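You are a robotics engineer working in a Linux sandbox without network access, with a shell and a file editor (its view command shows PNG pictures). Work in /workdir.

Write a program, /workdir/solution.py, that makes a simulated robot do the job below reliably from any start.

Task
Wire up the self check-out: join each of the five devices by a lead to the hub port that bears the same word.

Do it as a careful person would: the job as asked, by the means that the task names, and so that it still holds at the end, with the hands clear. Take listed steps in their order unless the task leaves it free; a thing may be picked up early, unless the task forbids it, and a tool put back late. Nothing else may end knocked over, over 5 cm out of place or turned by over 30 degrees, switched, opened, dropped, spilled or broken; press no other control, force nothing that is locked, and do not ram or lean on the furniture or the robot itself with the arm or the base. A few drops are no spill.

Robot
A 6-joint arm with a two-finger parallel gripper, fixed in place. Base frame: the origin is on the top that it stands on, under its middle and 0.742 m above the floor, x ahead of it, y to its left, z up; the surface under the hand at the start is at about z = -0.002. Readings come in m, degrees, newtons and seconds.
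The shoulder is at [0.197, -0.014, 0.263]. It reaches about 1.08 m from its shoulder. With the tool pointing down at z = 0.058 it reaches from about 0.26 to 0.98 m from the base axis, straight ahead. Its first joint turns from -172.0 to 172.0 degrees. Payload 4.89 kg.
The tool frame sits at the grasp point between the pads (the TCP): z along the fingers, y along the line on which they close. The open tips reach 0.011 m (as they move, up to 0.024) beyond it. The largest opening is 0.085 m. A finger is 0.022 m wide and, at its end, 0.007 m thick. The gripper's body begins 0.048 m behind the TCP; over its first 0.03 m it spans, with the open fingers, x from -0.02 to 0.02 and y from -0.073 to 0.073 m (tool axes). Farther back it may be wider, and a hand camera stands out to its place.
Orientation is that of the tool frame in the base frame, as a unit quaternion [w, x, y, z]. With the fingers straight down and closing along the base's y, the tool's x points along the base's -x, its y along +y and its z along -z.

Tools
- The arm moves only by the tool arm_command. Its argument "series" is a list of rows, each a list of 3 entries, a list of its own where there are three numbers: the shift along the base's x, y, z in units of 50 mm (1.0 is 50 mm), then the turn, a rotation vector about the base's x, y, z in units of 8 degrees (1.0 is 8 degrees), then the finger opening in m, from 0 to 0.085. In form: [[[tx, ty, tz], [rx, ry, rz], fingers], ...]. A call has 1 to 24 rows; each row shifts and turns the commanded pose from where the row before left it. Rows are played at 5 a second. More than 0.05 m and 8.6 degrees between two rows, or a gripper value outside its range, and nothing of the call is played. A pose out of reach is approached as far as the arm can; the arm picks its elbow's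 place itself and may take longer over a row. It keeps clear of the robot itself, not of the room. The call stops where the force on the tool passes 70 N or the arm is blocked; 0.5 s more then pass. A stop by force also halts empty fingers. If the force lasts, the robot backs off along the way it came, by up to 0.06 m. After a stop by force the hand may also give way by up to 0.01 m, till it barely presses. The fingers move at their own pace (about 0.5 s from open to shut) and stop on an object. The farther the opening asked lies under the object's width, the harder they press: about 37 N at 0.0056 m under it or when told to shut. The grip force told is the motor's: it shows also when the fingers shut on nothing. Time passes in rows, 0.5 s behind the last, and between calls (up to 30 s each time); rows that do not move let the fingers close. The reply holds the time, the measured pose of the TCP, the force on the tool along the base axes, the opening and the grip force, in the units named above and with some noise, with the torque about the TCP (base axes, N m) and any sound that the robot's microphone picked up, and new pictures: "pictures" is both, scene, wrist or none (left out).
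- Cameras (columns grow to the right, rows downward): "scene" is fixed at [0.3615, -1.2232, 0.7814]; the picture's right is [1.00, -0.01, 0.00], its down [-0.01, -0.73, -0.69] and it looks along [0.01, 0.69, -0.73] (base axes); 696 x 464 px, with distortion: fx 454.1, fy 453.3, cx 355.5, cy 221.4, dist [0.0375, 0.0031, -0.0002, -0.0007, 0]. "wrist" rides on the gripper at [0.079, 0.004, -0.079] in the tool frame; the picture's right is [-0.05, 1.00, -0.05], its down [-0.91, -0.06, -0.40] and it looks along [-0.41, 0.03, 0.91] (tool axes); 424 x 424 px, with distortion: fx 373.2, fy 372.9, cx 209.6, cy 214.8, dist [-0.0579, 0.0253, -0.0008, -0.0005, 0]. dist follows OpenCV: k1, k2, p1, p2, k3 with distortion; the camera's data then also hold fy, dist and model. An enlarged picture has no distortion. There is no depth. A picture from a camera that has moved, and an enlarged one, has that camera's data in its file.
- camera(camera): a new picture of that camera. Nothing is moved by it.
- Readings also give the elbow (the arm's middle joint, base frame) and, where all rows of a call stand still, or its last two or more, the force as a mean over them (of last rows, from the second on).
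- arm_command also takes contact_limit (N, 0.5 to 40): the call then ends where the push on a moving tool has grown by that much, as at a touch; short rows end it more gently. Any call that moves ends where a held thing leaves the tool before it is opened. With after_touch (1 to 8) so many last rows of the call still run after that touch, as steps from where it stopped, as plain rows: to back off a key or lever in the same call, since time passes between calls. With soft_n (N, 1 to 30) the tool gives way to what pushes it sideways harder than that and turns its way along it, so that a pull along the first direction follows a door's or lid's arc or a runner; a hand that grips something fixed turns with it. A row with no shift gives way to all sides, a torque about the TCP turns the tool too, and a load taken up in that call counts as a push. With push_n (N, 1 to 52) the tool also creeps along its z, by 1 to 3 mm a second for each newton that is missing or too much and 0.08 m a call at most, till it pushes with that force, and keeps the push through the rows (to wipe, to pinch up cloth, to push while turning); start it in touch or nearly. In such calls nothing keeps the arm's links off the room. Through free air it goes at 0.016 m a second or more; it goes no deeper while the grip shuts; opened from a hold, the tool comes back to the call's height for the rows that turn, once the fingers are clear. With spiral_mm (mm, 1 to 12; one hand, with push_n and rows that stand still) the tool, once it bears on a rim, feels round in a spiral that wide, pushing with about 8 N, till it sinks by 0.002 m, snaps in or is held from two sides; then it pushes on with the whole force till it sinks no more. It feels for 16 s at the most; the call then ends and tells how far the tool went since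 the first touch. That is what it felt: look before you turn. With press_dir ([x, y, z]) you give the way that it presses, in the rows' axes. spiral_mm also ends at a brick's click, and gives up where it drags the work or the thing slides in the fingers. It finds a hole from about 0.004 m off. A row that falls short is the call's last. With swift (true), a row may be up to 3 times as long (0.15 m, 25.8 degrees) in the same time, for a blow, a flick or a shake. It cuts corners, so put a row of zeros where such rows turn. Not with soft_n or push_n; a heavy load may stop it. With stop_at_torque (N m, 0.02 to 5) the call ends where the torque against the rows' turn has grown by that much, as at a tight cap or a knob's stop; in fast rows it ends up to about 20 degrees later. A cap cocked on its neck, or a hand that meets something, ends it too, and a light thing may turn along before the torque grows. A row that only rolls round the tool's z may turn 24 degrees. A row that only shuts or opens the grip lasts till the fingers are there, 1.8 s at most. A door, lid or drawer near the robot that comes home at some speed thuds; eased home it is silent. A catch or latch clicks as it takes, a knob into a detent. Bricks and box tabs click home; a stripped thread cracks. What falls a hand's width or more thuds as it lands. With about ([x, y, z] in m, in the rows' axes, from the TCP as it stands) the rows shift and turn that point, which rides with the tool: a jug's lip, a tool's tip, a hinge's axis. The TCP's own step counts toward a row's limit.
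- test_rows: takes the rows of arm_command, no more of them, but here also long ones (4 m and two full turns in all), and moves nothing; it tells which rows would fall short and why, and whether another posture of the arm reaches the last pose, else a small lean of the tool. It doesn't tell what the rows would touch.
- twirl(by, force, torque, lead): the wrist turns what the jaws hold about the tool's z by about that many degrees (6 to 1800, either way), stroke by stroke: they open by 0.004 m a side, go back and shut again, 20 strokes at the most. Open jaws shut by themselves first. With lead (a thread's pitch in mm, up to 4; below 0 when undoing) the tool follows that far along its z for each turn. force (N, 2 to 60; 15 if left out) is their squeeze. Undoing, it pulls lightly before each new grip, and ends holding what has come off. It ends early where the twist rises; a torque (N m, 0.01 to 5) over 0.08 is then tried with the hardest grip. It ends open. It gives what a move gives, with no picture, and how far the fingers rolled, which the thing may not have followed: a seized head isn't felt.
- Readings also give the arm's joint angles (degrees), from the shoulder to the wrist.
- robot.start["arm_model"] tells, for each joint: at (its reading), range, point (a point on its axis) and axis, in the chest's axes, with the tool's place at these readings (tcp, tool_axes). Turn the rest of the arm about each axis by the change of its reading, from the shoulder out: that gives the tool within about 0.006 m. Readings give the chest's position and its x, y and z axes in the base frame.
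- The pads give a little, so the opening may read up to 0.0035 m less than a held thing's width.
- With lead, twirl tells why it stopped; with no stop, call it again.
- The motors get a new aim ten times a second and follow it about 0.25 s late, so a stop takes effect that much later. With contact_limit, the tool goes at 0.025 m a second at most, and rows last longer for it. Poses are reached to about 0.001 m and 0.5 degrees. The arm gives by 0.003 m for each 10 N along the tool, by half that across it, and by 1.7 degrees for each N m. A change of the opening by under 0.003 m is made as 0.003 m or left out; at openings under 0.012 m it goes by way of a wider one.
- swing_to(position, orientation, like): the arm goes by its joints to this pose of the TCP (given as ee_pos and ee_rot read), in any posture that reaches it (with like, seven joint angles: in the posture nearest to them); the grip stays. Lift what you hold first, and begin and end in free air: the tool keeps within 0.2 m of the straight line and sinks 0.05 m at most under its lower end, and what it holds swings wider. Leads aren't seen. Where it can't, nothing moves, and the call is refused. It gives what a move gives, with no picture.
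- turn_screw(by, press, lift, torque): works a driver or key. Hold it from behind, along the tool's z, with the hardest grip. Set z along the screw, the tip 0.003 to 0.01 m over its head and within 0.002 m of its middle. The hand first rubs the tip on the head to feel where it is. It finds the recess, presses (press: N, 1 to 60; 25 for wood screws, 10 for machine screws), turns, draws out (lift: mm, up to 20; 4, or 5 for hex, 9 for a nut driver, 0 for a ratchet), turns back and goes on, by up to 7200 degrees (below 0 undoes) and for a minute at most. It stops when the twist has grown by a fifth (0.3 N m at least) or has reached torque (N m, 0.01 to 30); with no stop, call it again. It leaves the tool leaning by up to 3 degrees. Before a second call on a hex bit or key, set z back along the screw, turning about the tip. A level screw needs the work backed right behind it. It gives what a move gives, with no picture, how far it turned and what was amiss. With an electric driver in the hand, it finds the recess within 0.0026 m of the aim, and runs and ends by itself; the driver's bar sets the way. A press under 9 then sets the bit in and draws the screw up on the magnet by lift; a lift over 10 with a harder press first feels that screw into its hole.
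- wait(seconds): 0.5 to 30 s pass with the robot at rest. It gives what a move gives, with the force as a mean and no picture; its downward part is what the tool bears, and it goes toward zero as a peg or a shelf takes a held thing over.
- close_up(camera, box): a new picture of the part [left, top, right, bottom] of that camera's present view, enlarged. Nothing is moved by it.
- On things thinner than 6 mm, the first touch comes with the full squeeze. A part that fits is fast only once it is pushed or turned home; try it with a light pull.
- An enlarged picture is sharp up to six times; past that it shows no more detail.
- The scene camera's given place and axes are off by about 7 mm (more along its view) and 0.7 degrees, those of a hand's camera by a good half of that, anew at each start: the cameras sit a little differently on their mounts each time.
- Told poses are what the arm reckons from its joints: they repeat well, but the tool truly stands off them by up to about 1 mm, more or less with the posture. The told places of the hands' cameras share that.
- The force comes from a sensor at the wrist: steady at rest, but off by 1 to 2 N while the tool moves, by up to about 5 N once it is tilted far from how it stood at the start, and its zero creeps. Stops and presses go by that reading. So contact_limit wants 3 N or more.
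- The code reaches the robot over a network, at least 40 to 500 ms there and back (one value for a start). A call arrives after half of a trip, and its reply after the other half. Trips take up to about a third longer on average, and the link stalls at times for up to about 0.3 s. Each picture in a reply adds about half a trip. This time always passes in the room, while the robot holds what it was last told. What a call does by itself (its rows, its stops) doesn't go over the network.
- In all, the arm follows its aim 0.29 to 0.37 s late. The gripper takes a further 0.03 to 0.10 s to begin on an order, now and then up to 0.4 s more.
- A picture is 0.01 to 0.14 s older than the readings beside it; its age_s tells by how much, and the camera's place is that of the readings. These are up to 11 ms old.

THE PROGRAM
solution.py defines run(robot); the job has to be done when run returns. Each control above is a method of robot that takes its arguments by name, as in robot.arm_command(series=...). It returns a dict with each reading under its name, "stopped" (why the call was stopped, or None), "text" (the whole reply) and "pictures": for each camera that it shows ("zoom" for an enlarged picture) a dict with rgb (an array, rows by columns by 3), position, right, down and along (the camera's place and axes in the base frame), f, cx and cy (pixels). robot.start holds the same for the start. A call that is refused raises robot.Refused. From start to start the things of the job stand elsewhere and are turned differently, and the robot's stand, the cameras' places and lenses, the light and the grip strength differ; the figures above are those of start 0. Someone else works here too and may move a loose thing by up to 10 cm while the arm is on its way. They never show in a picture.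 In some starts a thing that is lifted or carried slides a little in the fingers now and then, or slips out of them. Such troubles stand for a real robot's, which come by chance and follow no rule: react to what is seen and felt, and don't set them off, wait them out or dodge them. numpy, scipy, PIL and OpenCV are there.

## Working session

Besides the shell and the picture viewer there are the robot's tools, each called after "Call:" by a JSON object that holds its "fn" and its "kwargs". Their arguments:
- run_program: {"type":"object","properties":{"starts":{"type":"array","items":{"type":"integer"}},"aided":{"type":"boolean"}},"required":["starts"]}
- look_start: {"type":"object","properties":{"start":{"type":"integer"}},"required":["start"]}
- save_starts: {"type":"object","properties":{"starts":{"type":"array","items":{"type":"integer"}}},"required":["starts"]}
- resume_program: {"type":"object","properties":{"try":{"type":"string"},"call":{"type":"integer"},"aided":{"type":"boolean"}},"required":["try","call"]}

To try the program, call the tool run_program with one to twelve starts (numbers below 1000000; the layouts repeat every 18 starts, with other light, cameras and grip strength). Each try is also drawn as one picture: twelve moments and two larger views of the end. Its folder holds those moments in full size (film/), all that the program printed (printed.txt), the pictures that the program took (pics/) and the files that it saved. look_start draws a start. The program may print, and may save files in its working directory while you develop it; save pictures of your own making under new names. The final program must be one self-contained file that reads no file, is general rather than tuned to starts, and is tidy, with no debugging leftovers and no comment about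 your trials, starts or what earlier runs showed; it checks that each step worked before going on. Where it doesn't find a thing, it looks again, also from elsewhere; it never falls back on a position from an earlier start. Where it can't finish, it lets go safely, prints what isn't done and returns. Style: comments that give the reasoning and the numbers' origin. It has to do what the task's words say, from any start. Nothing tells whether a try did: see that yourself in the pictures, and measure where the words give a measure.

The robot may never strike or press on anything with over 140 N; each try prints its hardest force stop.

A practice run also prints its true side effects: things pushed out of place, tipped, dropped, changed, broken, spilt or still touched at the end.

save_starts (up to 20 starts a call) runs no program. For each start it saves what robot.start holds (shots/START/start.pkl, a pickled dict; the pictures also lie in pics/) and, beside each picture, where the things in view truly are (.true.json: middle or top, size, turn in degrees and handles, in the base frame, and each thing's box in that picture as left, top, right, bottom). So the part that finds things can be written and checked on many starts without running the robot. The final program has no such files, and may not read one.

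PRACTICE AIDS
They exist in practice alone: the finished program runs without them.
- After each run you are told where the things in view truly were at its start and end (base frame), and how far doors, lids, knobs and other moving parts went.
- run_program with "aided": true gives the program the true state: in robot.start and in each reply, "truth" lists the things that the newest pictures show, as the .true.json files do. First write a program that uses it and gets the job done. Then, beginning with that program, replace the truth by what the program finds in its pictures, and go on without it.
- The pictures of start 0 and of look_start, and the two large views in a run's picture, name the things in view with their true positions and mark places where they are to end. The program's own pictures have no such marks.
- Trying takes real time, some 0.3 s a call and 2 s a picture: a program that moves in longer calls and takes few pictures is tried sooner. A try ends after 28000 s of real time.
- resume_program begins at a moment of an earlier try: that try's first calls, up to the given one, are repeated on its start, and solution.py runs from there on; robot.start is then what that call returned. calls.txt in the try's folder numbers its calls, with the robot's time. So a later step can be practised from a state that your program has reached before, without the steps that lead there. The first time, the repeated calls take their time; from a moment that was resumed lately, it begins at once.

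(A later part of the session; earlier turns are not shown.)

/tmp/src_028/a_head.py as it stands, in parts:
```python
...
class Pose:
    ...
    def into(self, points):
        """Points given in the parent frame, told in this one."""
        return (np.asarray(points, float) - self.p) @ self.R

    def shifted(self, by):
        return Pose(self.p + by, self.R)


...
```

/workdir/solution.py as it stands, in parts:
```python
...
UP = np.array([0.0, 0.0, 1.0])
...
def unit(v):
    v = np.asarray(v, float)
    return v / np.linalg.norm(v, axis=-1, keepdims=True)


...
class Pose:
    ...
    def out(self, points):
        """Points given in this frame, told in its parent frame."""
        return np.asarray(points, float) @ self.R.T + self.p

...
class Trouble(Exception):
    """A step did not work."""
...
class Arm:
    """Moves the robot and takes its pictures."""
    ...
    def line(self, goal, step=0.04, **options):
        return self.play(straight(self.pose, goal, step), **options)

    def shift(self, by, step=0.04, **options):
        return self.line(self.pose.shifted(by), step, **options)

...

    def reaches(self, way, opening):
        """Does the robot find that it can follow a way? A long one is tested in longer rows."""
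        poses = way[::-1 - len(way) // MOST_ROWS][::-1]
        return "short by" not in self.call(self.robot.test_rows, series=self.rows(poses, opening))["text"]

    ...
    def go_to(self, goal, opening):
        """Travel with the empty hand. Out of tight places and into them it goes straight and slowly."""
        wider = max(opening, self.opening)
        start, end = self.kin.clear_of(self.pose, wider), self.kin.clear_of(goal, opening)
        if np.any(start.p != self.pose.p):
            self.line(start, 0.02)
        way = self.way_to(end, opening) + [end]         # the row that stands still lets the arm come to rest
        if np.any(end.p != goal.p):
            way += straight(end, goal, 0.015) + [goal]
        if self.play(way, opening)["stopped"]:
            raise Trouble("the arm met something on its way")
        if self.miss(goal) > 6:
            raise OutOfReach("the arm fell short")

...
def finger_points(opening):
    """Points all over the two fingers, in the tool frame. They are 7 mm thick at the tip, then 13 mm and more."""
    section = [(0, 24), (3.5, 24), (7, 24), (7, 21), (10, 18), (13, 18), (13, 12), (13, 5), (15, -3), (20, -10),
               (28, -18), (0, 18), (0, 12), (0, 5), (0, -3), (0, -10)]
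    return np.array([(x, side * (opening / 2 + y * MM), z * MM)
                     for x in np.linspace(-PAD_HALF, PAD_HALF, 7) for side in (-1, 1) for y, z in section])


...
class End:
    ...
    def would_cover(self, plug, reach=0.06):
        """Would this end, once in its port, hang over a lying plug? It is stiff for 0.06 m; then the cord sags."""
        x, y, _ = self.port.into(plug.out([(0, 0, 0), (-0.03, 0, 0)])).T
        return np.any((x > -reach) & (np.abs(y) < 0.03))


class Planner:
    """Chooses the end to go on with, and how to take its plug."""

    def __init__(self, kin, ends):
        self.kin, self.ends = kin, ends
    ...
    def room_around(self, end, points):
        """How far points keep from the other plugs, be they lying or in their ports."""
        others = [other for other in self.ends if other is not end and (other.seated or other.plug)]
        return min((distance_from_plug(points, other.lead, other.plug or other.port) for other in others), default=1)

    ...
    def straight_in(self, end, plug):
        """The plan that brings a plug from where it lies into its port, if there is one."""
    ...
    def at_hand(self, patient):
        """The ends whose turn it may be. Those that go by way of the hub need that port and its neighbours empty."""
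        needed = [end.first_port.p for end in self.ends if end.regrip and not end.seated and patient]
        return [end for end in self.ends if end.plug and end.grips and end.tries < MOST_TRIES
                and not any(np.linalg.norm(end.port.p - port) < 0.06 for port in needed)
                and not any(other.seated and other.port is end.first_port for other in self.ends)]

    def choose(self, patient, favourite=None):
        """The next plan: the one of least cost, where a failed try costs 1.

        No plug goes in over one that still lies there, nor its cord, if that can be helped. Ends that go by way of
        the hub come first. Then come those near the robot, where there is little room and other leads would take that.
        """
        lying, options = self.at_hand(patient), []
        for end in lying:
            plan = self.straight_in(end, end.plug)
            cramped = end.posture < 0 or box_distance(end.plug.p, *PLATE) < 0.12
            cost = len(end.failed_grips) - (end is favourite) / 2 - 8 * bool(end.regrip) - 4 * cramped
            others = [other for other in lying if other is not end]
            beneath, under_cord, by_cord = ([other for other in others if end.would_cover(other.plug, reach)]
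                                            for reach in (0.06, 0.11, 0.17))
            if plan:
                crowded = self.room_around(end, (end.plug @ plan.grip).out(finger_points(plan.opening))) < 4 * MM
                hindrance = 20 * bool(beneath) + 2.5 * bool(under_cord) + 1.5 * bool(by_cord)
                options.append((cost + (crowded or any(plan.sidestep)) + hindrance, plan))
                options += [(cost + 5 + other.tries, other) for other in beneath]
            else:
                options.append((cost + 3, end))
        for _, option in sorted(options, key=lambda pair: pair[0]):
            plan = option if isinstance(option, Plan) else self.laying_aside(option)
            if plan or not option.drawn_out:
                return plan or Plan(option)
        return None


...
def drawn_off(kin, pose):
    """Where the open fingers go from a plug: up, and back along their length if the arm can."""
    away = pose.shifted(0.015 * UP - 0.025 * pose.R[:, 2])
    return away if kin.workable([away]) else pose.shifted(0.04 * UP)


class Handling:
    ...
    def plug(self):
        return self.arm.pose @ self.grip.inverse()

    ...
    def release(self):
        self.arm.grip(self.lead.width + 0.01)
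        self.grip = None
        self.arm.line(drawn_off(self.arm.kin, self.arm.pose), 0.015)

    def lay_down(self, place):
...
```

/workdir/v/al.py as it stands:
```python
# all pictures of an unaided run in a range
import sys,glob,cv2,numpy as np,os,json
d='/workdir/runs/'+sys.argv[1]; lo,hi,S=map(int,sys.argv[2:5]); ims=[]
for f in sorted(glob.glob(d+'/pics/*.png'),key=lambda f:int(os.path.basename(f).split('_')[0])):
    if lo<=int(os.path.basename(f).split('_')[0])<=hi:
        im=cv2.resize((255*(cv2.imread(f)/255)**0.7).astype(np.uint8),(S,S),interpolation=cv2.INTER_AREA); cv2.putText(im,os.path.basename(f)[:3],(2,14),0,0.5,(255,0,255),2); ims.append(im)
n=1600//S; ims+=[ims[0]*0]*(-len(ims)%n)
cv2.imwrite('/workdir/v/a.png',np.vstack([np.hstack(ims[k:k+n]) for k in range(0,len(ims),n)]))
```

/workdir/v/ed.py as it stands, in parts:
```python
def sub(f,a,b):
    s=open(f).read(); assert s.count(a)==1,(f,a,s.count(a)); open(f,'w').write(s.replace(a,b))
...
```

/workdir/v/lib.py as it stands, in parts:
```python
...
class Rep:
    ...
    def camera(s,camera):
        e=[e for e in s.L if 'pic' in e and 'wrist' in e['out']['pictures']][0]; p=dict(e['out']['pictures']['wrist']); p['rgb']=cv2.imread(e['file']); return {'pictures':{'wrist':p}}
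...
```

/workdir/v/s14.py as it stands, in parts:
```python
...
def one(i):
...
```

Call:
{"fn": "resume_program", "kwargs": {"try": "051_start70010", "call": 803}}

```text
start 70010: the program ran to its end; ended at 1192 s after 2 calls; force stops 0; side effects: co blue lead is still touched; picture: runs/052_start70010/film.png
truly, at the start (base frame, m): grey lead middle [0.266, -0.335, -0.003]; grey plug middle [0.35, -0.366, 0.0], turned -99.0 degrees; grey plug middle [0.314, -0.285, 0.0], turned -86.0 degrees; black lead middle [0.231, -0.289, -0.003]; black plug middle [0.352, -0.433, 0.0], turned -86.0 degrees; black plug middle [0.329, -0.129, 0.0], turned -86.0 degrees; yellow lead middle [0.291, -0.736, -0.002]; yellow plug middle [0.383, -0.576, 0.001], turned -94.0 degrees; yellow plug middle [0.489, -0.931, 0.0], turned -99.0 degrees; blue lead middle [0.252, -0.686, -0.001]; blue plug middle [0.365, -0.548, 0.0], turned -81.0 degrees; blue plug middle [0.332, -0.792, 0.001], turned -68.0 degrees; red lead middle [0.373, -0.71, -0.003]; red plug middle [0.403, -0.635, 0.0], turned -57.0 degrees; red plug middle [0.443, -0.724, 0.0], turned -56.0 degrees
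truly, at the end (base frame, m): grey lead middle [0.394, -0.343, 0.027]; grey plug middle [0.462, -0.398, 0.033], turned -87.0 degrees; grey plug middle [0.453, -0.276, 0.033], turned -86.0 degrees; black lead middle [0.346, -0.298, 0.008]; black plug middle [0.465, -0.444, 0.033], turned -86.0 degrees; black plug middle [0.443, -0.137, 0.033], turned -86.0 degrees; yellow lead middle [0.397, -0.688, 0.014]; yellow plug middle [0.468, -0.492, 0.035], turned -83.0 degrees; yellow plug middle [0.5, -0.909, 0.033], turned -86.0 degrees; blue lead middle [0.446, -0.611, 0.035]; blue plug middle [0.473, -0.536, 0.035], turned -89.0 degrees; blue plug middle [0.493, -0.791, 0.033], turned -88.0 degrees; red lead middle [0.423, -0.639, 0.029]; red plug middle [0.478, -0.583, 0.033], turned -86.0 degrees; red plug middle [0.484, -0.688, 0.033], turned -86.0 degrees
clock: 1191.5
ee_pos: [0.4505, -0.4921, 0.0934]
ee_rot: [0.067, -0.017, 0.998, 0.013]
ft_force: [-20.4, -20.9, -44.9]
torque: [0.64, 1.08, -0.68]
grip_width: 0.0281
grip_force: 6.8
joint angles: [-66.9, 33.2, 0.0, 104.0, 138.7, 82.3, -68.9]
elbow: [0.158, -0.2112, 0.619]
joints allow a turn about the tool's z of: [240.0, -100.0]
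chest position: [0.0001, -0.0002, 0.2629]
chest axes: [[1.0, 0.0, -0.0007], [0.0, 1.0, 0.0008], [0.0007, -0.0008, 1.0]]
```

Call:
{"fn": "resume_program", "kwargs": {"try": "051_start70010", "call": 805}}

```text
start 70010: the program ran to its end; ended at 1194 s after 2 calls; force stops 1, the hardest at 101 N; side effects: none; picture: runs/053_start70010/film.png
truly, at the start (base frame, m): grey lead middle [0.266, -0.335, -0.003]; grey plug middle [0.35, -0.366, 0.0], turned -99.0 degrees; grey plug middle [0.314, -0.285, 0.0], turned -86.0 degrees; black lead middle [0.231, -0.289, -0.003]; black plug middle [0.352, -0.433, 0.0], turned -86.0 degrees; black plug middle [0.329, -0.129, 0.0], turned -86.0 degrees; yellow lead middle [0.291, -0.736, -0.002]; yellow plug middle [0.383, -0.576, 0.001], turned -94.0 degrees; yellow plug middle [0.489, -0.931, 0.0], turned -99.0 degrees; blue lead middle [0.252, -0.686, -0.001]; blue plug middle [0.365, -0.548, 0.0], turned -81.0 degrees; blue plug middle [0.332, -0.792, 0.001], turned -68.0 degrees; red lead middle [0.373, -0.71, -0.003]; red plug middle [0.403, -0.635, 0.0], turned -57.0 degrees; red plug middle [0.443, -0.724, 0.0], turned -56.0 degrees
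truly, at the end (base frame, m): grey lead middle [0.394, -0.343, 0.027]; grey plug middle [0.462, -0.398, 0.033], turned -87.0 degrees; grey plug middle [0.453, -0.276, 0.033], turned -86.0 degrees; black lead middle [0.346, -0.298, 0.008]; black plug middle [0.465, -0.444, 0.033], turned -86.0 degrees; black plug middle [0.443, -0.137, 0.033], turned -86.0 degrees; yellow lead middle [0.392, -0.724, 0.011]; yellow plug middle [0.468, -0.492, 0.034], turned -83.0 degrees; yellow plug middle [0.5, -0.909, 0.033], turned -86.0 degrees; blue lead middle [0.433, -0.618, 0.026]; blue plug middle [0.473, -0.537, 0.033], turned -85.0 degrees; blue plug middle [0.493, -0.791, 0.033], turned -88.0 degrees; red lead middle [0.423, -0.639, 0.029]; red plug middle [0.478, -0.583, 0.033], turned -86.0 degrees; red plug middle [0.484, -0.688, 0.033], turned -86.0 degrees
clock: 1193.0
ee_pos: [0.4551, -0.5192, 0.0954]
ee_rot: [0.049, -0.079, 0.995, 0.028]
ft_force: [-0.5, 0.6, 1.5]
torque: [-0.08, -0.04, 0.01]
grip_width: 0.0801
grip_force: 4.1
joint angles: [-67.0, 36.2, 0.0, 96.8, 131.7, 83.6, -76.2]
elbow: [0.165, -0.2292, 0.606]
joints allow a turn about the tool's z of: [250.0, -90.0]
chest position: [0.0001, -0.0002, 0.2629]
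chest axes: [[1.0, -0.0002, 0.0], [0.0002, 1.0, 0.0], [0.0, 0.0, 1.0]]
stops so far: 1, the hardest at 101 N
stopped in row 3: the force on the tool passed its limit at 101 N (the readings are from after the stop); the commanded pose is now the measured one
```

```bash
cd /workdir && cat src/*.py > solution.py; ls runs | tail -3; ls runs/052*/pics runs/053*/pics | tail -12; cat src/f_plugs.py
```

```text
051_start72004
052_start70010
053_start70010
runs/052_start70010/pics:
864_wrist.json
864_wrist.png
865_zoom.json
865_zoom.png

runs/053_start70010/pics:
867_wrist.json
867_wrist.png
868_zoom.json
868_zoom.png


# ---------------------------------------------------------------- finding the plugs

# Lengths of the metal nose, the body and the strain relief, then the body's width and height, in mm.
PLUG_SIZES = {"usb": (9.0, 28.7, 10.3, 17.4, 10.3),
              "network": (13.0, 28.7, 10.3, 15.4, 12.3),
              "jack": (14.0, 28.7, 10.3, 11.4, 11.4)}
PLUG_ROUNDING = 1.85 * MM
RELIEF_RADII = (3.9 * MM, 2.65 * MM)

# For each colour of lead, the short ones first: its plugs' kind, and the ranges of hue (degrees), saturation
# and brightness (as a part of the table's) that it takes on in any light.
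LEADS = {"grey": ("usb", (-60, 300), (0, 0.38), (0.4, 2.2)),
         "red": ("jack", (-18, 23), (0.5, 1), (0.35, 2)),
         "blue": ("network", (188, 232), (0.42, 1), (0.35, 2)),
         "black": ("usb", (-60, 300), (0, 1), (0, 0.4)),
         "yellow": ("network", (36, 72), (0.4, 1), (0.55, 3))}
WOOD = ((15, 75), (0.25, 1), (0.15, 1))


def in_ranges(rgb, ranges, bright):
    hue, saturation, value = np.moveaxis(cv2.cvtColor(rgb, cv2.COLOR_RGB2HSV), -1, 0)
    values = ((hue + 60) % 360 - 60, saturation, value / bright)
    return np.all([(low <= v) & (v <= high) for v, (low, high) in zip(values, ranges)], 0)


@functools.lru_cache(maxsize=2)
def table_brightness(view):
    """The camera's own exposure brings a table to about 150; that and the wood in the picture are trusted alike."""
    wood = view.rgb[in_ranges(view.rgb, WOOD, 255) & (view.fingers == 0)].max(-1)
    return np.sqrt(150 * np.percentile(np.append(wood, 150), 70))


class Lead:
    """A lead's looks and the shape of its plugs. A plug's frame lies where nose and body meet, x along the nose."""

    def __init__(self, name, scale):
        self.name = name
        self.kind, *self.colour = LEADS[name]
        self.nose, self.body, self.relief, self.width, self.height = np.array(PLUG_SIZES[self.kind]) * MM * scale
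        self.middle = np.array([-self.body / 2, 0, 0])
        self.half = np.array([self.body, self.width, self.height]) / 2
        self.radii = np.array(RELIEF_RADII) * scale

    def has_colour(self, rgb, view):
        return in_ranges(rgb, self.colour, table_brightness(view))

    def apart(self, plug, others):
        """How far a plug's middle is from the nearest of some others'."""
        middle = plug.out(self.middle)
        return min((np.linalg.norm(other.out(self.middle) - middle) for other in others if other), default=1)

    def relief_in(self, view, plug):
        """The colours that a picture has on the strain relief of a plug with this frame."""
        along = -self.body - np.linspace(0.3, 1, 7) * self.relief
        return view.sample(grid(plug, along, np.linspace(-1.8, 1.8, 7) * MM))

    def shows_at(self, plug, view):
        """Has a good part of the top of a plug with this frame the lead's colour?

        A sheen can turn a whole black top grey, but not the round relief. So that has half a say in the brightness.
        """
        spans = np.outer(self.half[:2], np.linspace(-0.7, 0.7, 7))
        top = view.sample(grid(plug @ Pose(self.middle + self.half * UP), *spans))
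        dimming = np.percentile(self.relief_in(view, plug).max(-1), 25) / (np.median(top.max(-1)) + 1)
        return self.has_colour(top * float(1 + min(dimming, 1)) / 2, view).mean() > 0.3

    def outline(self, eye):
        """The plug's outline as seen from a point of its own frame: points, directions along it, outward normals."""
        core, stretches = self.half - PLUG_ROUNDING, []
        for axis, sides in itertools.product(range(3), itertools.product((-1, 1), repeat=2)):
            corner = np.insert(sides, axis, 0)
            if np.sum(corner * (eye - self.middle) > core) == 1:        # just one of the edge's faces shows
                along = np.eye(3)[axis]
                normal = unit(np.cross(along, self.middle + corner * core - eye))
                normal *= np.sign(normal @ corner)
                count = round(core[axis] / (1.3 * MM))
                stretches += [(self.middle + (corner + k * along) * core + PLUG_ROUNDING * normal, along, normal)
                              for k in (2 * np.arange(count) + 1) / count - 1]
        on_body = len(stretches)
        along = np.array([1.0, 0, 0])
        for side, k in itertools.product((-1, 1), (0.13, 0.37, 0.61, 0.85)):
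            normal = side * unit(np.cross(along, eye))
            stretches.append((np.interp(k, (0, 1), self.radii) * normal - (self.body + k * self.relief) * along,
                              along, normal))
        points, along, normals = np.swapaxes(stretches, 0, 1)

        # Where the body and the relief overlap in the picture, no edge shows.
        sight = points[:, None] + unit(points - eye)[:, None] * np.arange(-25, 25, 1.5)[:, None] * MM
        over_body = box_distance(sight, self.middle - self.half, self.middle + self.half).min(1) < 0.5 * MM
        from_axis = box_distance(sight, (-self.body - 2 * self.relief, 0, 0), (-self.body, 0, 0))
        over_relief = from_axis.min(1) < self.radii[0]
        shown = ~np.concatenate([over_relief[:on_body], over_body[on_body:]])
        return points[shown], along[shown], normals[shown]


def shades(rgb):
    """Colours on a scale where light and shade count for less than hue."""
    colour = np.log(rgb + 25)
    return colour - 0.4 * colour.mean(-1, keepdims=True)


def against_grain(rgb, table):
    """The colours of a map of the table, on a scale where the wood's own differences count about 1 in any direction.

    Wood varies in brightness and hardly in hue, so this brings out even a yellow plug on yellow wood.
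    """
    colour = shades(rgb)
    steps = np.concatenate([(colour - np.roll(colour, 8, axis))[table] for axis in (0, 1)])
    sizes = np.linalg.norm(steps, axis=1)
    steps = steps[sizes <= np.percentile(sizes, 60)]        # the larger ones are the edges of things
    variances, axes = np.linalg.eigh(steps.T @ steps / len(steps))
    return colour @ (axes / np.sqrt(variances + 0.03 * variances.max() + 1e-6))


def plug_guesses(view, lead, spot, radius, row, count):
    """Frames of the likeliest plugs lying round a spot. A cord may lie across them."""
    span = np.arange(-radius - 0.04, radius + 0.04, MM)
    plane = grid(Pose([spot[0], spot[1], row.p[2] + lead.height / 2]), span, span)
    rgb = cv2.GaussianBlur(view.sample(plane), (0, 0), 0.8)
    table = ndimage.minimum_filter(view.sees(plane), 15) & (row.into(plane)[..., 0] < 0)
    # A sheen can make a plug half as bright again.
    coloured = (lead.has_colour(rgb, view) | lead.has_colour(0.65 * rgb, view)) + np.float32(0.001)
    at = np.argwhere((table & (cv2.blur(coloured, (11, 11)) > 0.25))[40:-40:2, 40:-40:2]) * 2 + 40
    if not len(at):
        return []
    colour = against_grain(rgb, table).reshape(-1, 3)
    wood, saturation = in_ranges(rgb, WOOD, 255).ravel(), cv2.cvtColor(rgb, cv2.COLOR_RGB2HSV)[..., 1].ravel()

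    def unlike(cells, other):
        difference = colour[cells] - other
        return np.log1p(np.sqrt(np.einsum("...i,...i", difference, difference)))

    # Probes in mm from the body's middle, each on the left and on the right.
    half, on_nose = lead.width / MM / 2, 0 if lead.kind == "jack" else 3
    groups = ([(x, half - 3) for x in (-10, 0, 10)], [(-27, 0)], [(20, on_nose)],
              [(x, half + 4.5) for x in (-9, 0, 9)] + [(-21, 7)], [(20, 5 + 2 * on_nose), (lead.nose / MM + 18, 2)])
    headings, scores = np.arange(0, 360, 10), []
    for heading in headings:
        steps = (np.round(np.multiply([[(1, 1)], [(1, -1)]], group) @ turn(UP, heading)[:2, :2].T) for group in groups)
        body, cord, nose, by_body, by_nose = ((step.astype(int) @ (len(span), 1))[..., None] + at @ (len(span), 1)
                                              for step in steps)
        weights = coloured.flat[body]
        sides = (colour[body] * weights[..., None]).sum(1) / weights.sum(1)[..., None]      # one may be in the shade
        # The cues, weighted by how well each tells plugs from other patches in pictures of the table.
        cues = ((5, weights), (1, coloured.flat[cord]), (3, wood[by_body]), (1.5, wood[by_nose]),
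                (-2, saturation[nose]), (3.5, np.minimum(*(unlike(by_body, side) for side in sides))),
                (-1, np.minimum(*(unlike(body, side) for side in sides)) * weights / weights.mean((0, 1))),
                (1, unlike(by_nose, colour[nose].mean((0, 1)))))
        scores.append(sum(weight * cue.mean((0, 1)) for weight, cue in cues))
    best, which, guesses = np.max(scores, 0), np.argmax(scores, 0), []
    while len(guesses) < count and best.max() > 0:
        k = best.argmax()
        guesses.append(level_pose(plane[tuple(at[k])], headings[which[k]]) @ Pose(-lead.middle))
        best[np.linalg.norm(at - at[k], axis=1) < 14] = 0
    return guesses


def edge_profiles(view, lead, plug, within):
    """How much like the plug's edge the picture is at offsets from each bit of the outline, and how the bits move.

    That edge is a sharp step, from a colour that is common just inside the outline to one common outside it.
    """
    points, along, normals = lead.outline(plug.into(view.pose.p))
    seen = view.sees(plug.out(points)[None])[0]
    points, along, normals = points[seen], along[seen], normals[seen]
    pixel = np.linalg.norm(plug.p - view.pose.p) / view.focal[0]
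    reach = int(2 * within / pixel) + 5
    offsets = np.arange(-reach, reach + 1) * pixel / 2
    strength = np.zeros((0, len(offsets) - 6))
    if seen.any():
        across = points[:, None] + np.append(offsets, np.array([-3, -1.5, 1.5, 4]) * MM)[:, None] * normals[:, None]
        colour = shades(np.mean([view.sample(plug.out(across + k * MM * along[:, None]))
                                 for k in np.linspace(-1, 1, 5)], 0))
        colour, inner, outer = np.split(colour, (-4, -2), 1)
        like_inner, like_outer = (((spatial.distance.cdist(colour.reshape(-1, 3), common.reshape(-1, 3), "sqeuclidean")
                                    + 0.05 ** 2) ** -2).sum(1).reshape(colour.shape[:2]) for common in (inner, outer))
        inward = like_inner / (like_inner + like_outer)
        step = np.linalg.norm(colour[:, 5:-1] - colour[:, 1:-5], axis=-1)
        sharp = step / (ndimage.maximum_filter1d(step, 7, axis=1) + 0.05)       # grain and noise make steps of 0.05
        strength = sharp * np.sqrt(np.maximum(inward[:, :-6] - inward[:, 6:], 0))
    return offsets[3:-3], strength, np.hstack([normals, np.cross(points - lead.middle, normals)]), points


def moved_plug(lead, plug, change):
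    """The plug shifted along, and turned (radians) about, its own axes through its middle."""
    return plug @ Pose(lead.middle + change[:3], from_rotvec(change[3:])) @ Pose(-lead.middle)


def rating(lead, points, strengths):
    """How well an outline shows, 0 to 1. Relief, back, sides and front count alike, the worst of them most."""
    part = np.digitize(points[:, 0], (-lead.body - 0.5 * MM, -lead.body + PLUG_ROUNDING, -PLUG_ROUNDING))
    fits = [strengths[part == k].mean(0) for k in np.unique(part)]
    return (np.mean(fits, 0) + np.min(fits, 0)) / 2 if len(fits) >= 2 else np.zeros(strengths.shape[1:])


def fit_quality(view, lead, plug):
    _, strength, _, points = edge_profiles(view, lead, plug, 0.4 * MM)
    return rating(lead, points, strength.max(1))


def fit_plug(views, lead, guess, doubt, within=3 * MM):
    """Draw the plug's outline onto the edges in some pictures. Gives its frame and how well it fits.

    The doubt tells how far off the guess may be: mm along and degrees about the plug's own axes.
    """
    doubt = np.array(doubt) * np.repeat([MM, np.radians(1)], 3)
    change, plug = np.zeros(6), guess
    for blur in np.geomspace(within / 2, 0.25 * MM, 7):
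        normal, pull = np.eye(6), -change
        for view in views:
            offsets, strength, moves, _ = edge_profiles(view, lead, plug, 3 * blur)
            weights = strength ** 4 * np.exp(-0.5 * (offsets / blur) ** 2) + 1e-9
            trust = weights.max(1, initial=0) / blur ** 2
            moves = moves * doubt
            normal += moves.T * trust @ moves
            pull += moves.T * trust @ (weights @ offsets / weights.sum(1))
        change = change + np.linalg.solve(normal, pull)
        plug = moved_plug(lead, guess, change * doubt)
    return plug, np.mean([fit_quality(view, lead, plug) for view in views])


def search_plug(view, lead, guess, doubt):
    """Fit a plug that may be farther off: first try a lattice of frames, out to twice the doubt."""
    changes = np.array(list(itertools.product(*[np.linspace(-2 * d, 2 * d, 17) if d >= 1 else [0] for d in doubt])))
    changes *= np.repeat([MM, np.radians(1)], 3)
    offsets, strength, moves, points = edge_profiles(view, lead, guess, 9 * MM)
    mesh = 0.5 * MM / (offsets[1] - offsets[0])         # edges are made as broad as the lattice's mesh
    strength = ndimage.gaussian_filter1d(ndimage.maximum_filter1d(strength, 2 * int(mesh) + 1), mesh / 2)
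    strengths = [np.interp(changes @ move, offsets, profile, 0, 0) for move, profile in zip(moves, strength)]
    best = rating(lead, points, np.reshape(strengths, (-1, len(changes)))).argmax()
    return fit_plug([view], lead, moved_plug(lead, guess, changes[best]), doubt, 2 * MM)


def cord_contrast(view, lead, frame):
    """How plainly a cord of the lead's colour runs on behind a frame: mostly over 0.3, and under 0.1 for none."""
    strip = grid(frame, np.arange(-18, -2) * MM, np.array([-6, -1, 0, 1, 6]) * MM)
    rgb = view.sample(strip)
    contrast = np.linalg.norm(shades(rgb[:, 1:4, None]) - shades(rgb[:, None, ::4]), axis=-1).min((1, 2))
    return np.mean(contrast * (lead.has_colour(rgb, view) & view.sees(strip))[:, 2])


def merit(view, lead, plug, quality):
    """Ranks fits. One that is the wrong way round has its relief on the metal nose, and no cord behind that."""
    cord = cord_contrast(view, lead, plug @ Pose([-lead.body - lead.relief, 0, 0]))
    return quality + 0.2 * lead.has_colour(lead.relief_in(view, plug), view).mean() + min(cord / 2, 0.2)


def fit_lying(view, lead, guess):
    """Fit a plug that lies flat on the table, whichever way round it points."""
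    doubt = (4, 2, 0, 0, 0, 8)
    first = search_plug(view, lead, guess, doubt)
    # A nose that mirrors the plug's own colour draws the outline forward, so one try starts from farther back.
    others = [Pose([-5 * MM, 0, 0])] + [level_pose([x - lead.body, 0, 0], 180) for x in (0, 6 * MM)]
    fits = [first] + [search_plug(view, lead, first[0] @ other, doubt) for other in others]
    return max(fits, key=lambda fit: merit(view, lead, *fit))


def cord_behind(view, lead, plug):
    """Frames a centimetre apart along the cord of a lying plug, as far as it shows. Their x points to the plug."""
    contrast = functools.partial(cord_contrast, view, lead)
    frames = [plug @ Pose([-lead.body - lead.relief, 0, lead.radii[1] - lead.height / 2])]
    least = contrast(frames[0]) / 3
    while len(frames) < 30:
        onward = (frames[-1] @ level_pose([0, y * MM, 0], bend) for y in (-1, 0, 1) for bend in range(-36, 37, 6))
        best = max(onward, key=contrast)
        if contrast(best) <= least:
            break
        frames.append(best @ Pose([-0.01, 0, 0]))
    return frames
```

```bash
cd /workdir && python3 -c "
import cv2,numpy as np,glob
fs=sorted(glob.glob('runs/052*/pics/*.png'))[-2:]+sorted(glob.glob('runs/053*/pics/*.png'))[-2:-1]
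cv2.imwrite('v/a.png',np.hstack([cv2.resize((255*(cv2.imread(f)/255)**0.65).astype(np.uint8),(530,530)) for f in fs]))"; cat v/s14.py; cat v/ed.py
```

```text
exec(open('v/lib.py').read())
from multiprocessing import Pool
PORT={'grey':(1,2),'black':(0,3),'yellow':(4,9),'blue':(5,8),'red':(6,7)}
def gname(lead,G):
    for c in SQUARE_GRIPS+ROUGH_GRIPS:
        g=side_grip(lead,*c)
        if np.allclose(g.p,G.p) and np.allclose(g.R,G.R): return c
def one(i):
    L,arm,ports,sc,T=world(i); row=arm.kin.row; kin=arm.kin; ends=[]; t0=time.time()
    for n in LEADS:
        lead=Lead(n,sc); P=sorted([tpl(arm,t,lead) for t in T if t['name'].startswith(n)],key=lambda P:-row.into(P.p)[1])
        hub=[ports[k][1] for k in PORT[n] if 2<=k<=6][0]
        for p,k in zip(P,PORT[n]):
            e=End(kin,lead,ports[k][1],hub); e.plug=p; e.k=k; ends.append(e)
    pl=Planner(kin,ends); out='%d: '%i; worst=0
    while True:
        t=time.time(); plan=pl.choose(True); worst=max(worst,time.time()-t)
        if not plan: break
        if not plan.grip: plan.end.drawn_out=True; out+='%dDRAW '%plan.end.k; plan.end.plug=plan.end.plug.shifted(-0.07*row.R[:,0]); continue
        e=plan.end; c=gname(e.lead,plan.grip); more=round((plan.opening-e.lead.width)*1000)
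        out+='%d'%e.k+('i' if plan.posture<0 else '')+('' if c==(25,0) else str(c).replace(' ',''))+('' if more<5 else 'o%d'%more)
        if any(plan.sidestep): out+='S'
        if plan.resting_place: e.plug=plan.resting_place; e.tries+=0.5; out+='->%s%d '%((e.port.into(e.plug.p)[:2]*1000).round(),heading_of(row.R.T@e.plug.R[:,0]))
        else: e.plug=None; e.seated=True; out+='F ' if e.regrip else ' '
    return out+' LEFT %s t %.1f/%.1f'%([e.k for e in ends if not e.seated],worst,time.time()-t0)
with Pool(2) as p:
    for o in p.map(one,range(18)): print(o)
def sub(f,a,b):
    s=open(f).read(); assert s.count(a)==1,(f,a,s.count(a)); open(f,'w').write(s.replace(a,b))
def cut(f,a,b,new):
    s=open(f).read(); i=s.index(a); j=s.index(b,i) if b else len(s); open(f,'w').write(s[:i]+new+s[j:])
A,B,C,Dd,E,F,G,H,M=['/workdir/src/'+n+'.py' for n in 'a_head b_arm c_hub d_cal e_ports f_plugs g_grasp h_handle i_main'.split()]
```

View /workdir/v/a.png

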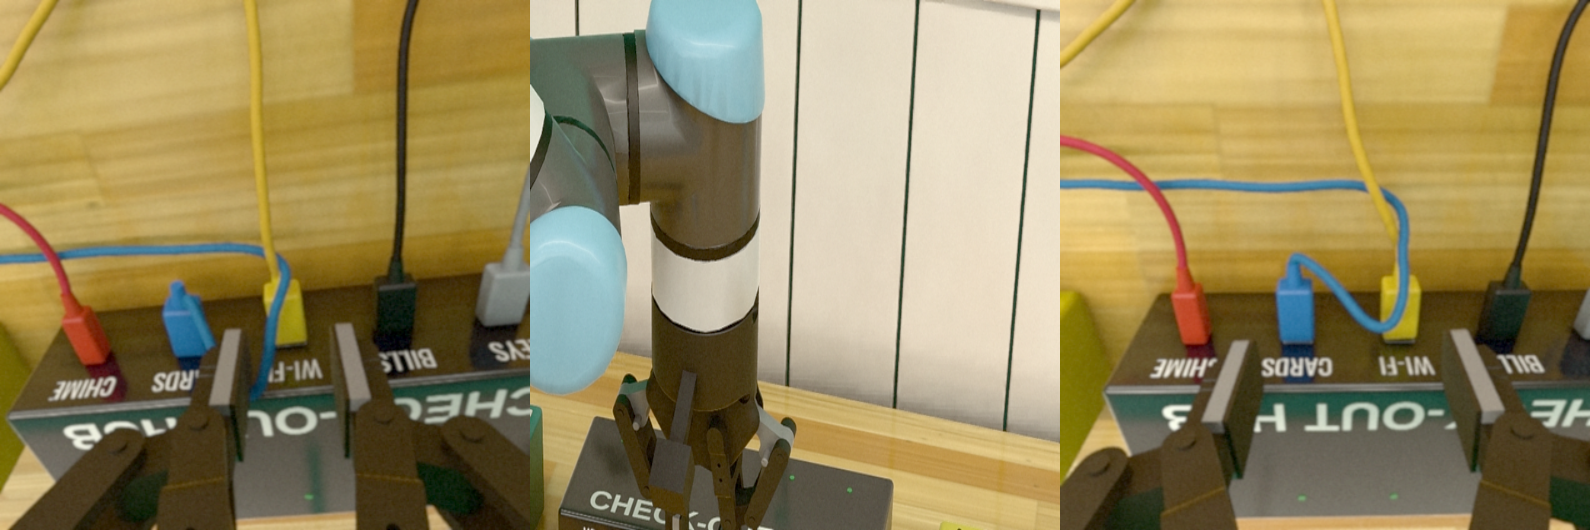

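```bash
cd /workdir && export OMP_NUM_THREADS=1 && python3 v/s14.py > /tmp/s14_old.txt; cat src/[a-h]*.py > solution.py; cat >> solution.py <<'E'
def run(robot):
    arm=Arm(robot)
    def st(tag,r=None): print(tag,(arm.pose.p*1000).round(1),arm.force,round(arm.width*1000,1),r and r['stopped'])
    st('start')
    zero=arm.force
    by=0.015*UP-0.025*arm.pose.R[:,2]
    top=arm.pose.p[2]+by[2]
    for k in range(8):
        r=arm.shift(by*(top-arm.pose.p[2])/by[2],0.015,contact_limit=8); st('up',r)
        robot.camera(camera='wrist')
        if not r['stopped']: break
        r=arm.shift(0.008*unit((arm.force-zero)*(1,1,0)),0.004,contact_limit=8); st('aside',r)
    r=arm.shift(0.03*UP,0.015,contact_limit=8); st('more',r)
    robot.camera(camera='wrist')
E
```

```text
(no output)
```

Call:
{"fn": "resume_program", "kwargs": {"try": "051_start70010", "call": 802}}

```text
start 70010: the program ran to its end; ended at 1220 s after 27 calls; force stops 0; side effects: co blue lead is still touched; picture: runs/054_start70010/film.png
truly, at the start (base frame, m): grey lead middle [0.266, -0.335, -0.003]; grey plug middle [0.35, -0.366, 0.0], turned -99.0 degrees; grey plug middle [0.314, -0.285, 0.0], turned -86.0 degrees; black lead middle [0.231, -0.289, -0.003]; black plug middle [0.352, -0.433, 0.0], turned -86.0 degrees; black plug middle [0.329, -0.129, 0.0], turned -86.0 degrees; yellow lead middle [0.291, -0.736, -0.002]; yellow plug middle [0.383, -0.576, 0.001], turned -94.0 degrees; yellow plug middle [0.489, -0.931, 0.0], turned -99.0 degrees; blue lead middle [0.252, -0.686, -0.001]; blue plug middle [0.365, -0.548, 0.0], turned -81.0 degrees; blue plug middle [0.332, -0.792, 0.001], turned -68.0 degrees; red lead middle [0.373, -0.71, -0.003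]; red plug middle [0.403, -0.635, 0.0], turned -57.0 degrees; red plug middle [0.443, -0.724, 0.0], turned -56.0 degrees
truly, at the end (base frame, m): grey lead middle [0.394, -0.343, 0.027]; grey plug middle [0.462, -0.398, 0.033], turned -87.0 degrees; grey plug middle [0.453, -0.276, 0.033], turned -86.0 degrees; black lead middle [0.346, -0.298, 0.008]; black plug middle [0.465, -0.444, 0.033], turned -86.0 degrees; black plug middle [0.443, -0.137, 0.033], turned -86.0 degrees; yellow lead middle [0.392, -0.697, 0.012]; yellow plug middle [0.468, -0.492, 0.034], turned -83.0 degrees; yellow plug middle [0.5, -0.909, 0.033], turned -86.0 degrees; blue lead middle [0.442, -0.615, 0.031]; blue plug middle [0.473, -0.536, 0.034], turned -89.0 degrees; blue plug middle [0.493, -0.791, 0.033], turned -88.0 degrees; red lead middle [0.423, -0.639, 0.029]; red plug middle [0.478, -0.583, 0.033], turned -86.0 degrees; red plug middle [0.484, -0.688, 0.033], turned -86.0 degrees
ped in row 2: the force on the tool changed by as much as was asked; the commanded pose now lies on the row's line, as far along as the tool got
aside [ 454.3 -487.7   81.3] [-7.1 -8.8 -9.1] 26.4 None
up [ 450.9 -487.9   82.6] [-3.5 -5.8 -6.7] 26.0 stopped in row 2: the force on the tool changed by as much as was asked; the commanded pose now lies on the row's line, as far along as the tool got
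aside [ 453.7 -487.    79.8] [-3.7 -5.3 -4.3] 26.0 stopped in row 3: the force on the tool changed by as much as was asked; the commanded pose now lies on the row's line, as far along as the tool got
up [ 450.  -488.6   83.1] [-3.2 -4.5 -4.8] 26.0 stopped in row 2: the force on the tool changed by as much as was asked; the commanded pose now lies on the row's line, as far along as the tool got
aside [ 453.6 -486.8   80.3] [-4.  -5.1 -4.2] 26.0 stopped in row 3: the force on the tool changed by as much as was asked; the commanded pose now lies on the row's line, as far along as the tool got
up [ 450.  -487.3   83.8] [-2.2 -5.2 -5.3] 26.0 stopped in row 2: the force on the tool changed by as much as was asked; the commanded pose now lies on the row's line, as far along as the tool got
aside [ 453.7 -485.5   80.5] [-3.1 -5.3 -3.9] 26.0 stopped in row 2: the force on the tool changed by as much as was asked; the commanded pose now lies on the row's line, as far along as the tool got
up [ 452.  -485.6   83. ] [-4.2 -6.  -5.7] 26.4 stopped in row 2: the force on the tool changed by as much as was asked; the commanded pose now lies on the row's line, as far along as the tool got
aside [ 455.2 -485.1   80.2] [-4.1 -6.  -5. ] 26.4 stopped in row 3: the force on the tool changed by as much as was asked; the commanded pose now lies on the row's line, as far along as the tool got
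up [ 451.5 -485.9   84.2] [-3.4 -5.5 -5.2] 26.0 stopped in row 2: the force on the tool changed by as much as was asked; the commanded pose now lies on the row's line, as far along as the tool got
aside [ 455.7 -483.4   82.9] [ -7.1 -10.6  -9.4] 27.2 None
up [ 452.8 -485.1   84.7] [-3.4 -6.3 -6.9] 26.4 stopped in row 2: the force on the tool changed by as much as was asked; the commanded pose now lies on the row's line, as far along as the tool got
aside [ 458.2 -482.5   83. ] [ -8.7 -11.4 -10. ] 27.2 None
more [ 455.1 -483.8   83.4] [-4.3 -7.7 -7.5] 26.4 stopped in row 2: the force on the tool changed by as much as was asked; the commanded pose now lies on the row's line, as far along as the tool got
```

```bash
cd /workdir && cat src/*.py > solution.py; python3 v/al.py 054_start70010 0 2000 320
```

```text
(no output)
```

View /workdir/v/a.png

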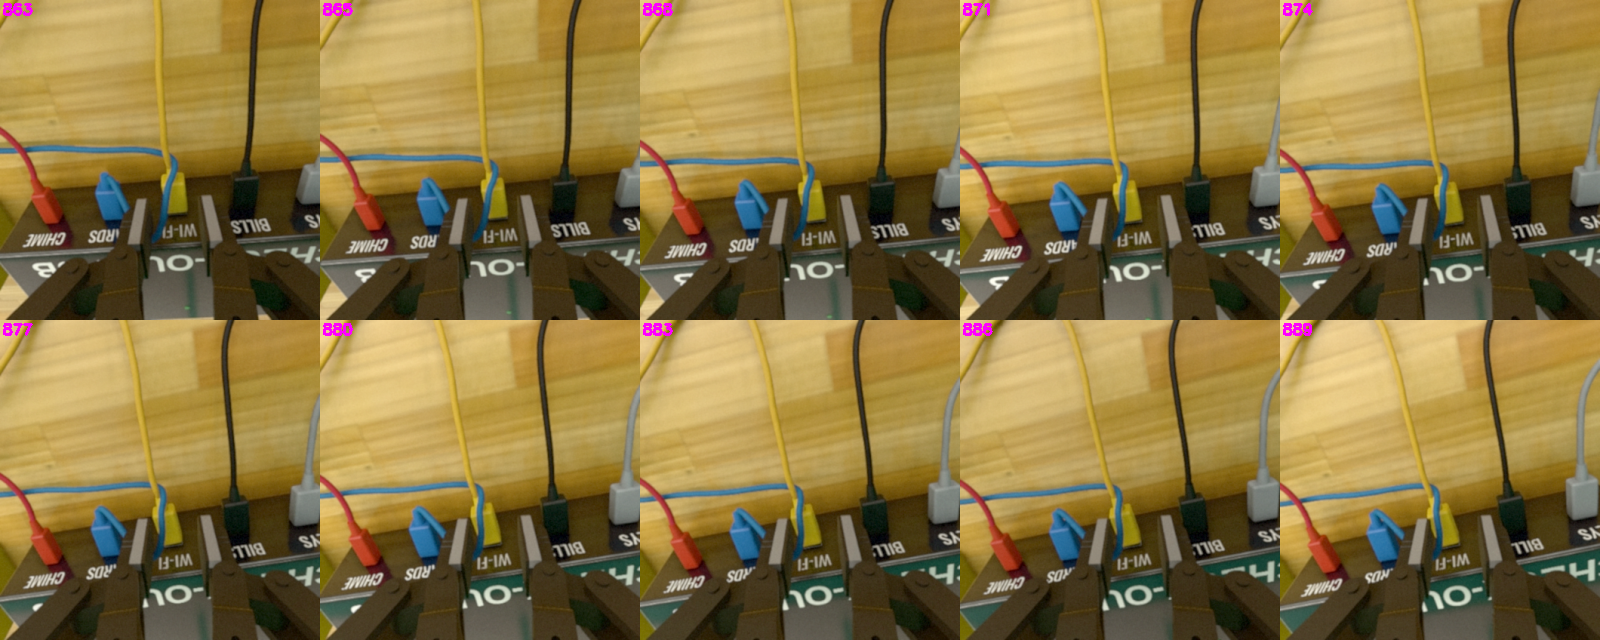

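```bash
cd /workdir && head -3 runs/054_start70010/printed.txt | cut -c1-80; cat src/[a-h]*.py > solution.py; cat >> solution.py <<'E'
def run(robot):
    arm=Arm(robot)
    def st(tag,r=None): print(tag,(arm.pose.p*1000).round(1),arm.force,round(arm.width*1000,1),bool(r and r['stopped']))
    st('start')
    by=0.015*UP-0.025*arm.pose.R[:,2]
    top=arm.pose.p[2]+by[2]
    for k in range(6):
        r=arm.shift(by*(top-arm.pose.p[2])/by[2],0.015,contact_limit=8); st('up',r)
        robot.camera(camera='wrist')
        if not r['stopped']: break
        r=arm.shift(0.01*unit(arm.force*(1,1,0)),0.004,contact_limit=8); st('aside',r)
    r=arm.shift(0.03*UP,0.015,contact_limit=8); st('more',r)
    robot.camera(camera='wrist')
E
```

```text
start [ 453.  -491.9   83.3] [-14.7 -12.6 -22.3] 27.2 None
up [ 449.7 -492.7   83.8] [-5.  -5.6 -8.3] 26.0 stopped in row 2: the force on t
aside [ 453.1 -490.2   80. ] [-4.5 -4.3 -5.3] 26.0 stopped in row 3: the force o
```

Call:
{"fn": "resume_program", "kwargs": {"try": "051_start70010", "call": 802}}

```text
start 70010: the program ran to its end; ended at 1203 s after 11 calls; force stops 0; side effects: none; picture: runs/055_start70010/film.png
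truly, at the start (base frame, m): grey lead middle [0.266, -0.335, -0.003]; grey plug middle [0.35, -0.366, 0.0], turned -99.0 degrees; grey plug middle [0.314, -0.285, 0.0], turned -86.0 degrees; black lead middle [0.231, -0.289, -0.003]; black plug middle [0.352, -0.433, 0.0], turned -86.0 degrees; black plug middle [0.329, -0.129, 0.0], turned -86.0 degrees; yellow lead middle [0.291, -0.736, -0.002]; yellow plug middle [0.383, -0.576, 0.001], turned -94.0 degrees; yellow plug middle [0.489, -0.931, 0.0], turned -99.0 degrees; blue lead middle [0.252, -0.686, -0.001]; blue plug middle [0.365, -0.548, 0.0], turned -81.0 degrees; blue plug middle [0.332, -0.792, 0.001], turned -68.0 degrees; red lead middle [0.373, -0.71, -0.003]; red plug middle [0.403, -0.635, 0.0], turned -57.0 degrees; red plug middle [0.443, -0.724, 0.0], turned -56.0 degrees
truly, at the end (base frame, m): grey lead middle [0.394, -0.343, 0.027]; grey plug middle [0.462, -0.398, 0.033], turned -87.0 degrees; grey plug middle [0.453, -0.276, 0.033], turned -86.0 degrees; black lead middle [0.346, -0.298, 0.008]; black plug middle [0.465, -0.444, 0.033], turned -86.0 degrees; black plug middle [0.443, -0.137, 0.033], turned -86.0 degrees; yellow lead middle [0.391, -0.693, 0.011]; yellow plug middle [0.468, -0.492, 0.034], turned -83.0 degrees; yellow plug middle [0.5, -0.909, 0.033], turned -86.0 degrees; blue lead middle [0.438, -0.616, 0.028]; blue plug middle [0.473, -0.536, 0.034], turned -88.0 degrees; blue plug middle [0.493, -0.791, 0.033], turned -88.0 degrees; red lead middle [0.423, -0.639, 0.029]; red plug middle [0.478, -0.583, 0.033], turned -86.0 degrees; red plug middle [0.484, -0.688, 0.033], turned -86.0 degrees
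start [ 453.  -491.9   83.3] [-14.7 -12.6 -22.3] 27.2 False
up [ 449.7 -492.7   83.8] [-5.  -5.6 -8.3] 26.0 True
aside [ 445.1 -499.6   86.1] [-1.7  0.3 -5.4] 28.1 False
up [ 444.5 -499.4   87.9] [-2.3 -0.3 -4.8] 28.4 True
aside [ 435.6 -500.7   90. ] [ 0.2 -0.9  0.7] 28.4 False
up [ 432.4 -500.9  122.6] [ 0.5 -0.6  0.5] 28.4 False
more [ 432.3 -500.8  152.8] [0.4 0.  0.8] 28.4 False
```

```bash
cd /workdir && cat src/*.py > solution.py; python3 v/al.py 055_start70010 0 2000 320
```

```text
(no output)
```

View /workdir/v/a.png

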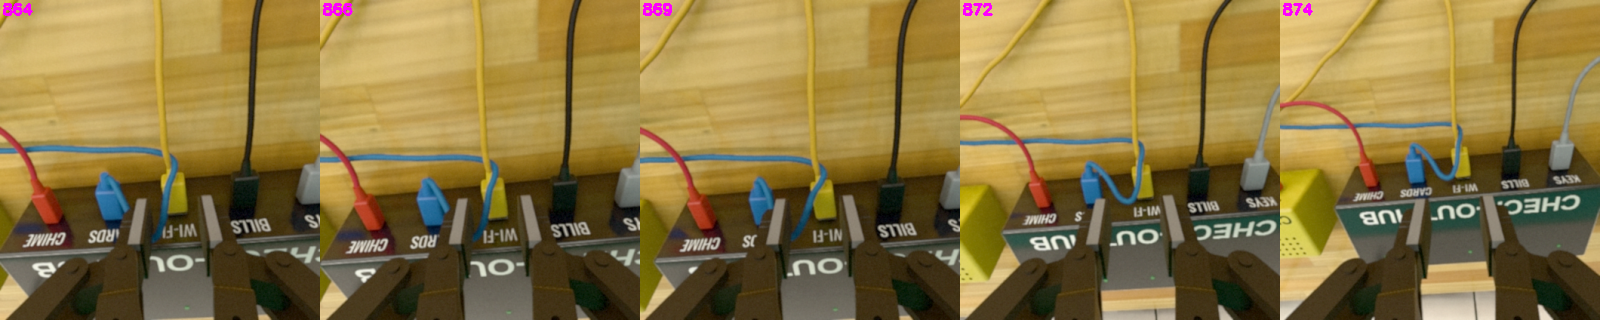

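```bash
cd /workdir && export OMP_NUM_THREADS=1 && cat src/*.py | diff - /tmp/solution_051.py && echo unchanged && grep -n "def unit" -A3 src/a_head.py && python3 - <<'E'
exec(open('v/ed.py').read())
sub(B,'''    def reaches(self, way, opening):''','''    def withdraw(self, goal):
        """Draw the open fingers out from among the leads. A loop round one of them slips off once it is given slack."""
        for most_pull in (8, 8, 8, 15, 25, 40):
            if not self.line(goal, 0.015, contact_limit=most_pull)["stopped"]:
                return
            print("something holds a finger; giving way to it")
            slack = 0.01 * unit(self.force * (1, 1, 0))
            self.shift(slack, 0.004, contact_limit=8)
            goal = goal.shifted(slack)
        raise Trouble("the fingers do not come free")

    def reaches(self, way, opening):''')
sub(B,'''            self.line(start, 0.02)
''','''            self.withdraw(start)
''')
sub(H,'''        self.arm.line(drawn_off(self.arm.kin, self.arm.pose), 0.015)
''','''        self.arm.withdraw(drawn_off(self.arm.kin, self.arm.pose))
''')
sub(G,'''        return np.any((x > -reach) & (np.abs(y) < 0.03))
''','''        return np.any((x > -reach) & (np.abs(y) < 0.03))

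    def would_cut_off(self, other):
        """Would it stand between a plug beside it and that one's port? Their cords cross, and may twine when lifted."""
        (x, y, _), (_, port_y, _) = self.port.into([other.plug.p, other.port.p])
        return x > -0.17 and abs(y) < 0.08 and y * port_y < 0
''')
sub(G,'''                hindrance = 20 * bool(beneath) + 2.5 * bool(under_cord) + 1.5 * bool(by_cord)
''','''                crossed = any(end.would_cut_off(other) for other in others)
                hindrance = 20 * bool(beneath) + 2.5 * bool(under_cord) + 1.5 * bool(by_cord or crossed)
''')
E
cat src/*.py > solution.py; awk 'length>120' solution.py; python3 v/s14.py > /tmp/s14_new.txt; diff <(sed 's/ t .*//' /tmp/s14_old.txt) <(sed 's/ t .*//' /tmp/s14_new.txt); grep '^8:' /tmp/s14_new.txt
```

```text
unchanged
29:def unit(v):
30-    v = np.asarray(v, float)
31-    return v / np.linalg.norm(v, axis=-1, keepdims=True)
32-
8: 9(40,0,0,-15)o13->[-100.  -24.]-24 9(30,0)F 1 7 8 0(0,10) 3 2 5 4 6  LEFT [] t 4.1/7.6
```

```bash
cd /workdir && export OMP_NUM_THREADS=1 && python3 - <<'E'
exec(open('v/ed.py').read())
sub(B,'''            slack = 0.01 * unit(self.force * (1, 1, 0))
''','''            slack = 0.01 * unit(self.force * (1, 1, 0) - self.kin.row.R[:, 0])      # in doubt, away from the housings
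''')
E
cat src/*.py > solution.py
cat > /tmp/t.py <<'E'
s=open('v/s14.py').read().split('with Pool')[0]
s=s.replace("        if not plan: break\n","""        if not plan: break
        ly=pl.at_hand(True)
        if len(ly)<=3:
            for e in ly:
                p=pl.straight_in(e,e.plug); o=[x for x in ly if x is not e]
                print(e.k,(e.port.into(e.plug.p)*1000).round(),p and round(1000*pl.room_around(e,(e.plug@p.grip).out(finger_points(p.opening))),1),[[x.k for x in o if e.would_cover(x.plug,r)] for r in (.06,.11,.17)],[x.k for x in o if e.would_cut_off(x)])
            print()
""")
exec(s); print(one(8))
E
python3 /tmp/t.py
```

```text
6 [-80. -40. -33.] 31.2 [[], [4], [4]] []
5 [-110.   -2.  -33.] 0.2 [[], [], []] [4]
4 [-94. -81. -33.] None [[], [], []] []

6 [-80. -40. -33.] 31.2 [[], [4], [4]] []
4 [-94. -81. -33.] 34.1 [[], [], []] []

6 [-80. -40. -33.] 47.4 [[], [], []] []

8: 9(40,0,0,-15)o13->[-100.  -24.]-24 9(30,0)F 1 7 8 0(0,10) 3 2 5 4 6  LEFT [] t 4.1/8.0
```

```bash
cd /workdir && export OMP_NUM_THREADS=1 && python3 - <<'E'
exec(open('v/ed.py').read())
sub(G,"2.5 * bool(under_cord) + 1.5 * bool(by_cord or crossed)","2.5 * bool(under_cord or crossed) + 1.5 * bool(by_cord)")
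E
cat src/*.py > solution.py; awk 'length>120' solution.py; python3 v/s14.py > /tmp/s14_new.txt; diff <(sed 's/ t .*//' /tmp/s14_old.txt) <(sed 's/ t .*//' /tmp/s14_new.txt); python3 -c "
for s in (70010,81008,82016,83006,84001): print(s,s%18)"
```

```text
7c7
< 6: 9(20,0)F 1 5 6 8 7 0 3 4 2  LEFT []
---
> 6: 9(20,0)F 1 5 6 8 7 0 4 2 3  LEFT []
9c9
< 8: 9(40,0,0,-15)o13->[-100.  -24.]-24 9(30,0)F 1 7 8 0(0,10) 3 2 5 4 6  LEFT []
---
> 8: 9(40,0,0,-15)o13->[-100.  -24.]-24 9(30,0)F 1 7 8 0(0,10) 3 2 4(-20,0,0,0)->[-70. -81.]25 4 6 5  LEFT []
70010 8
81008 8
82016 8
83006 8
84001 13
```

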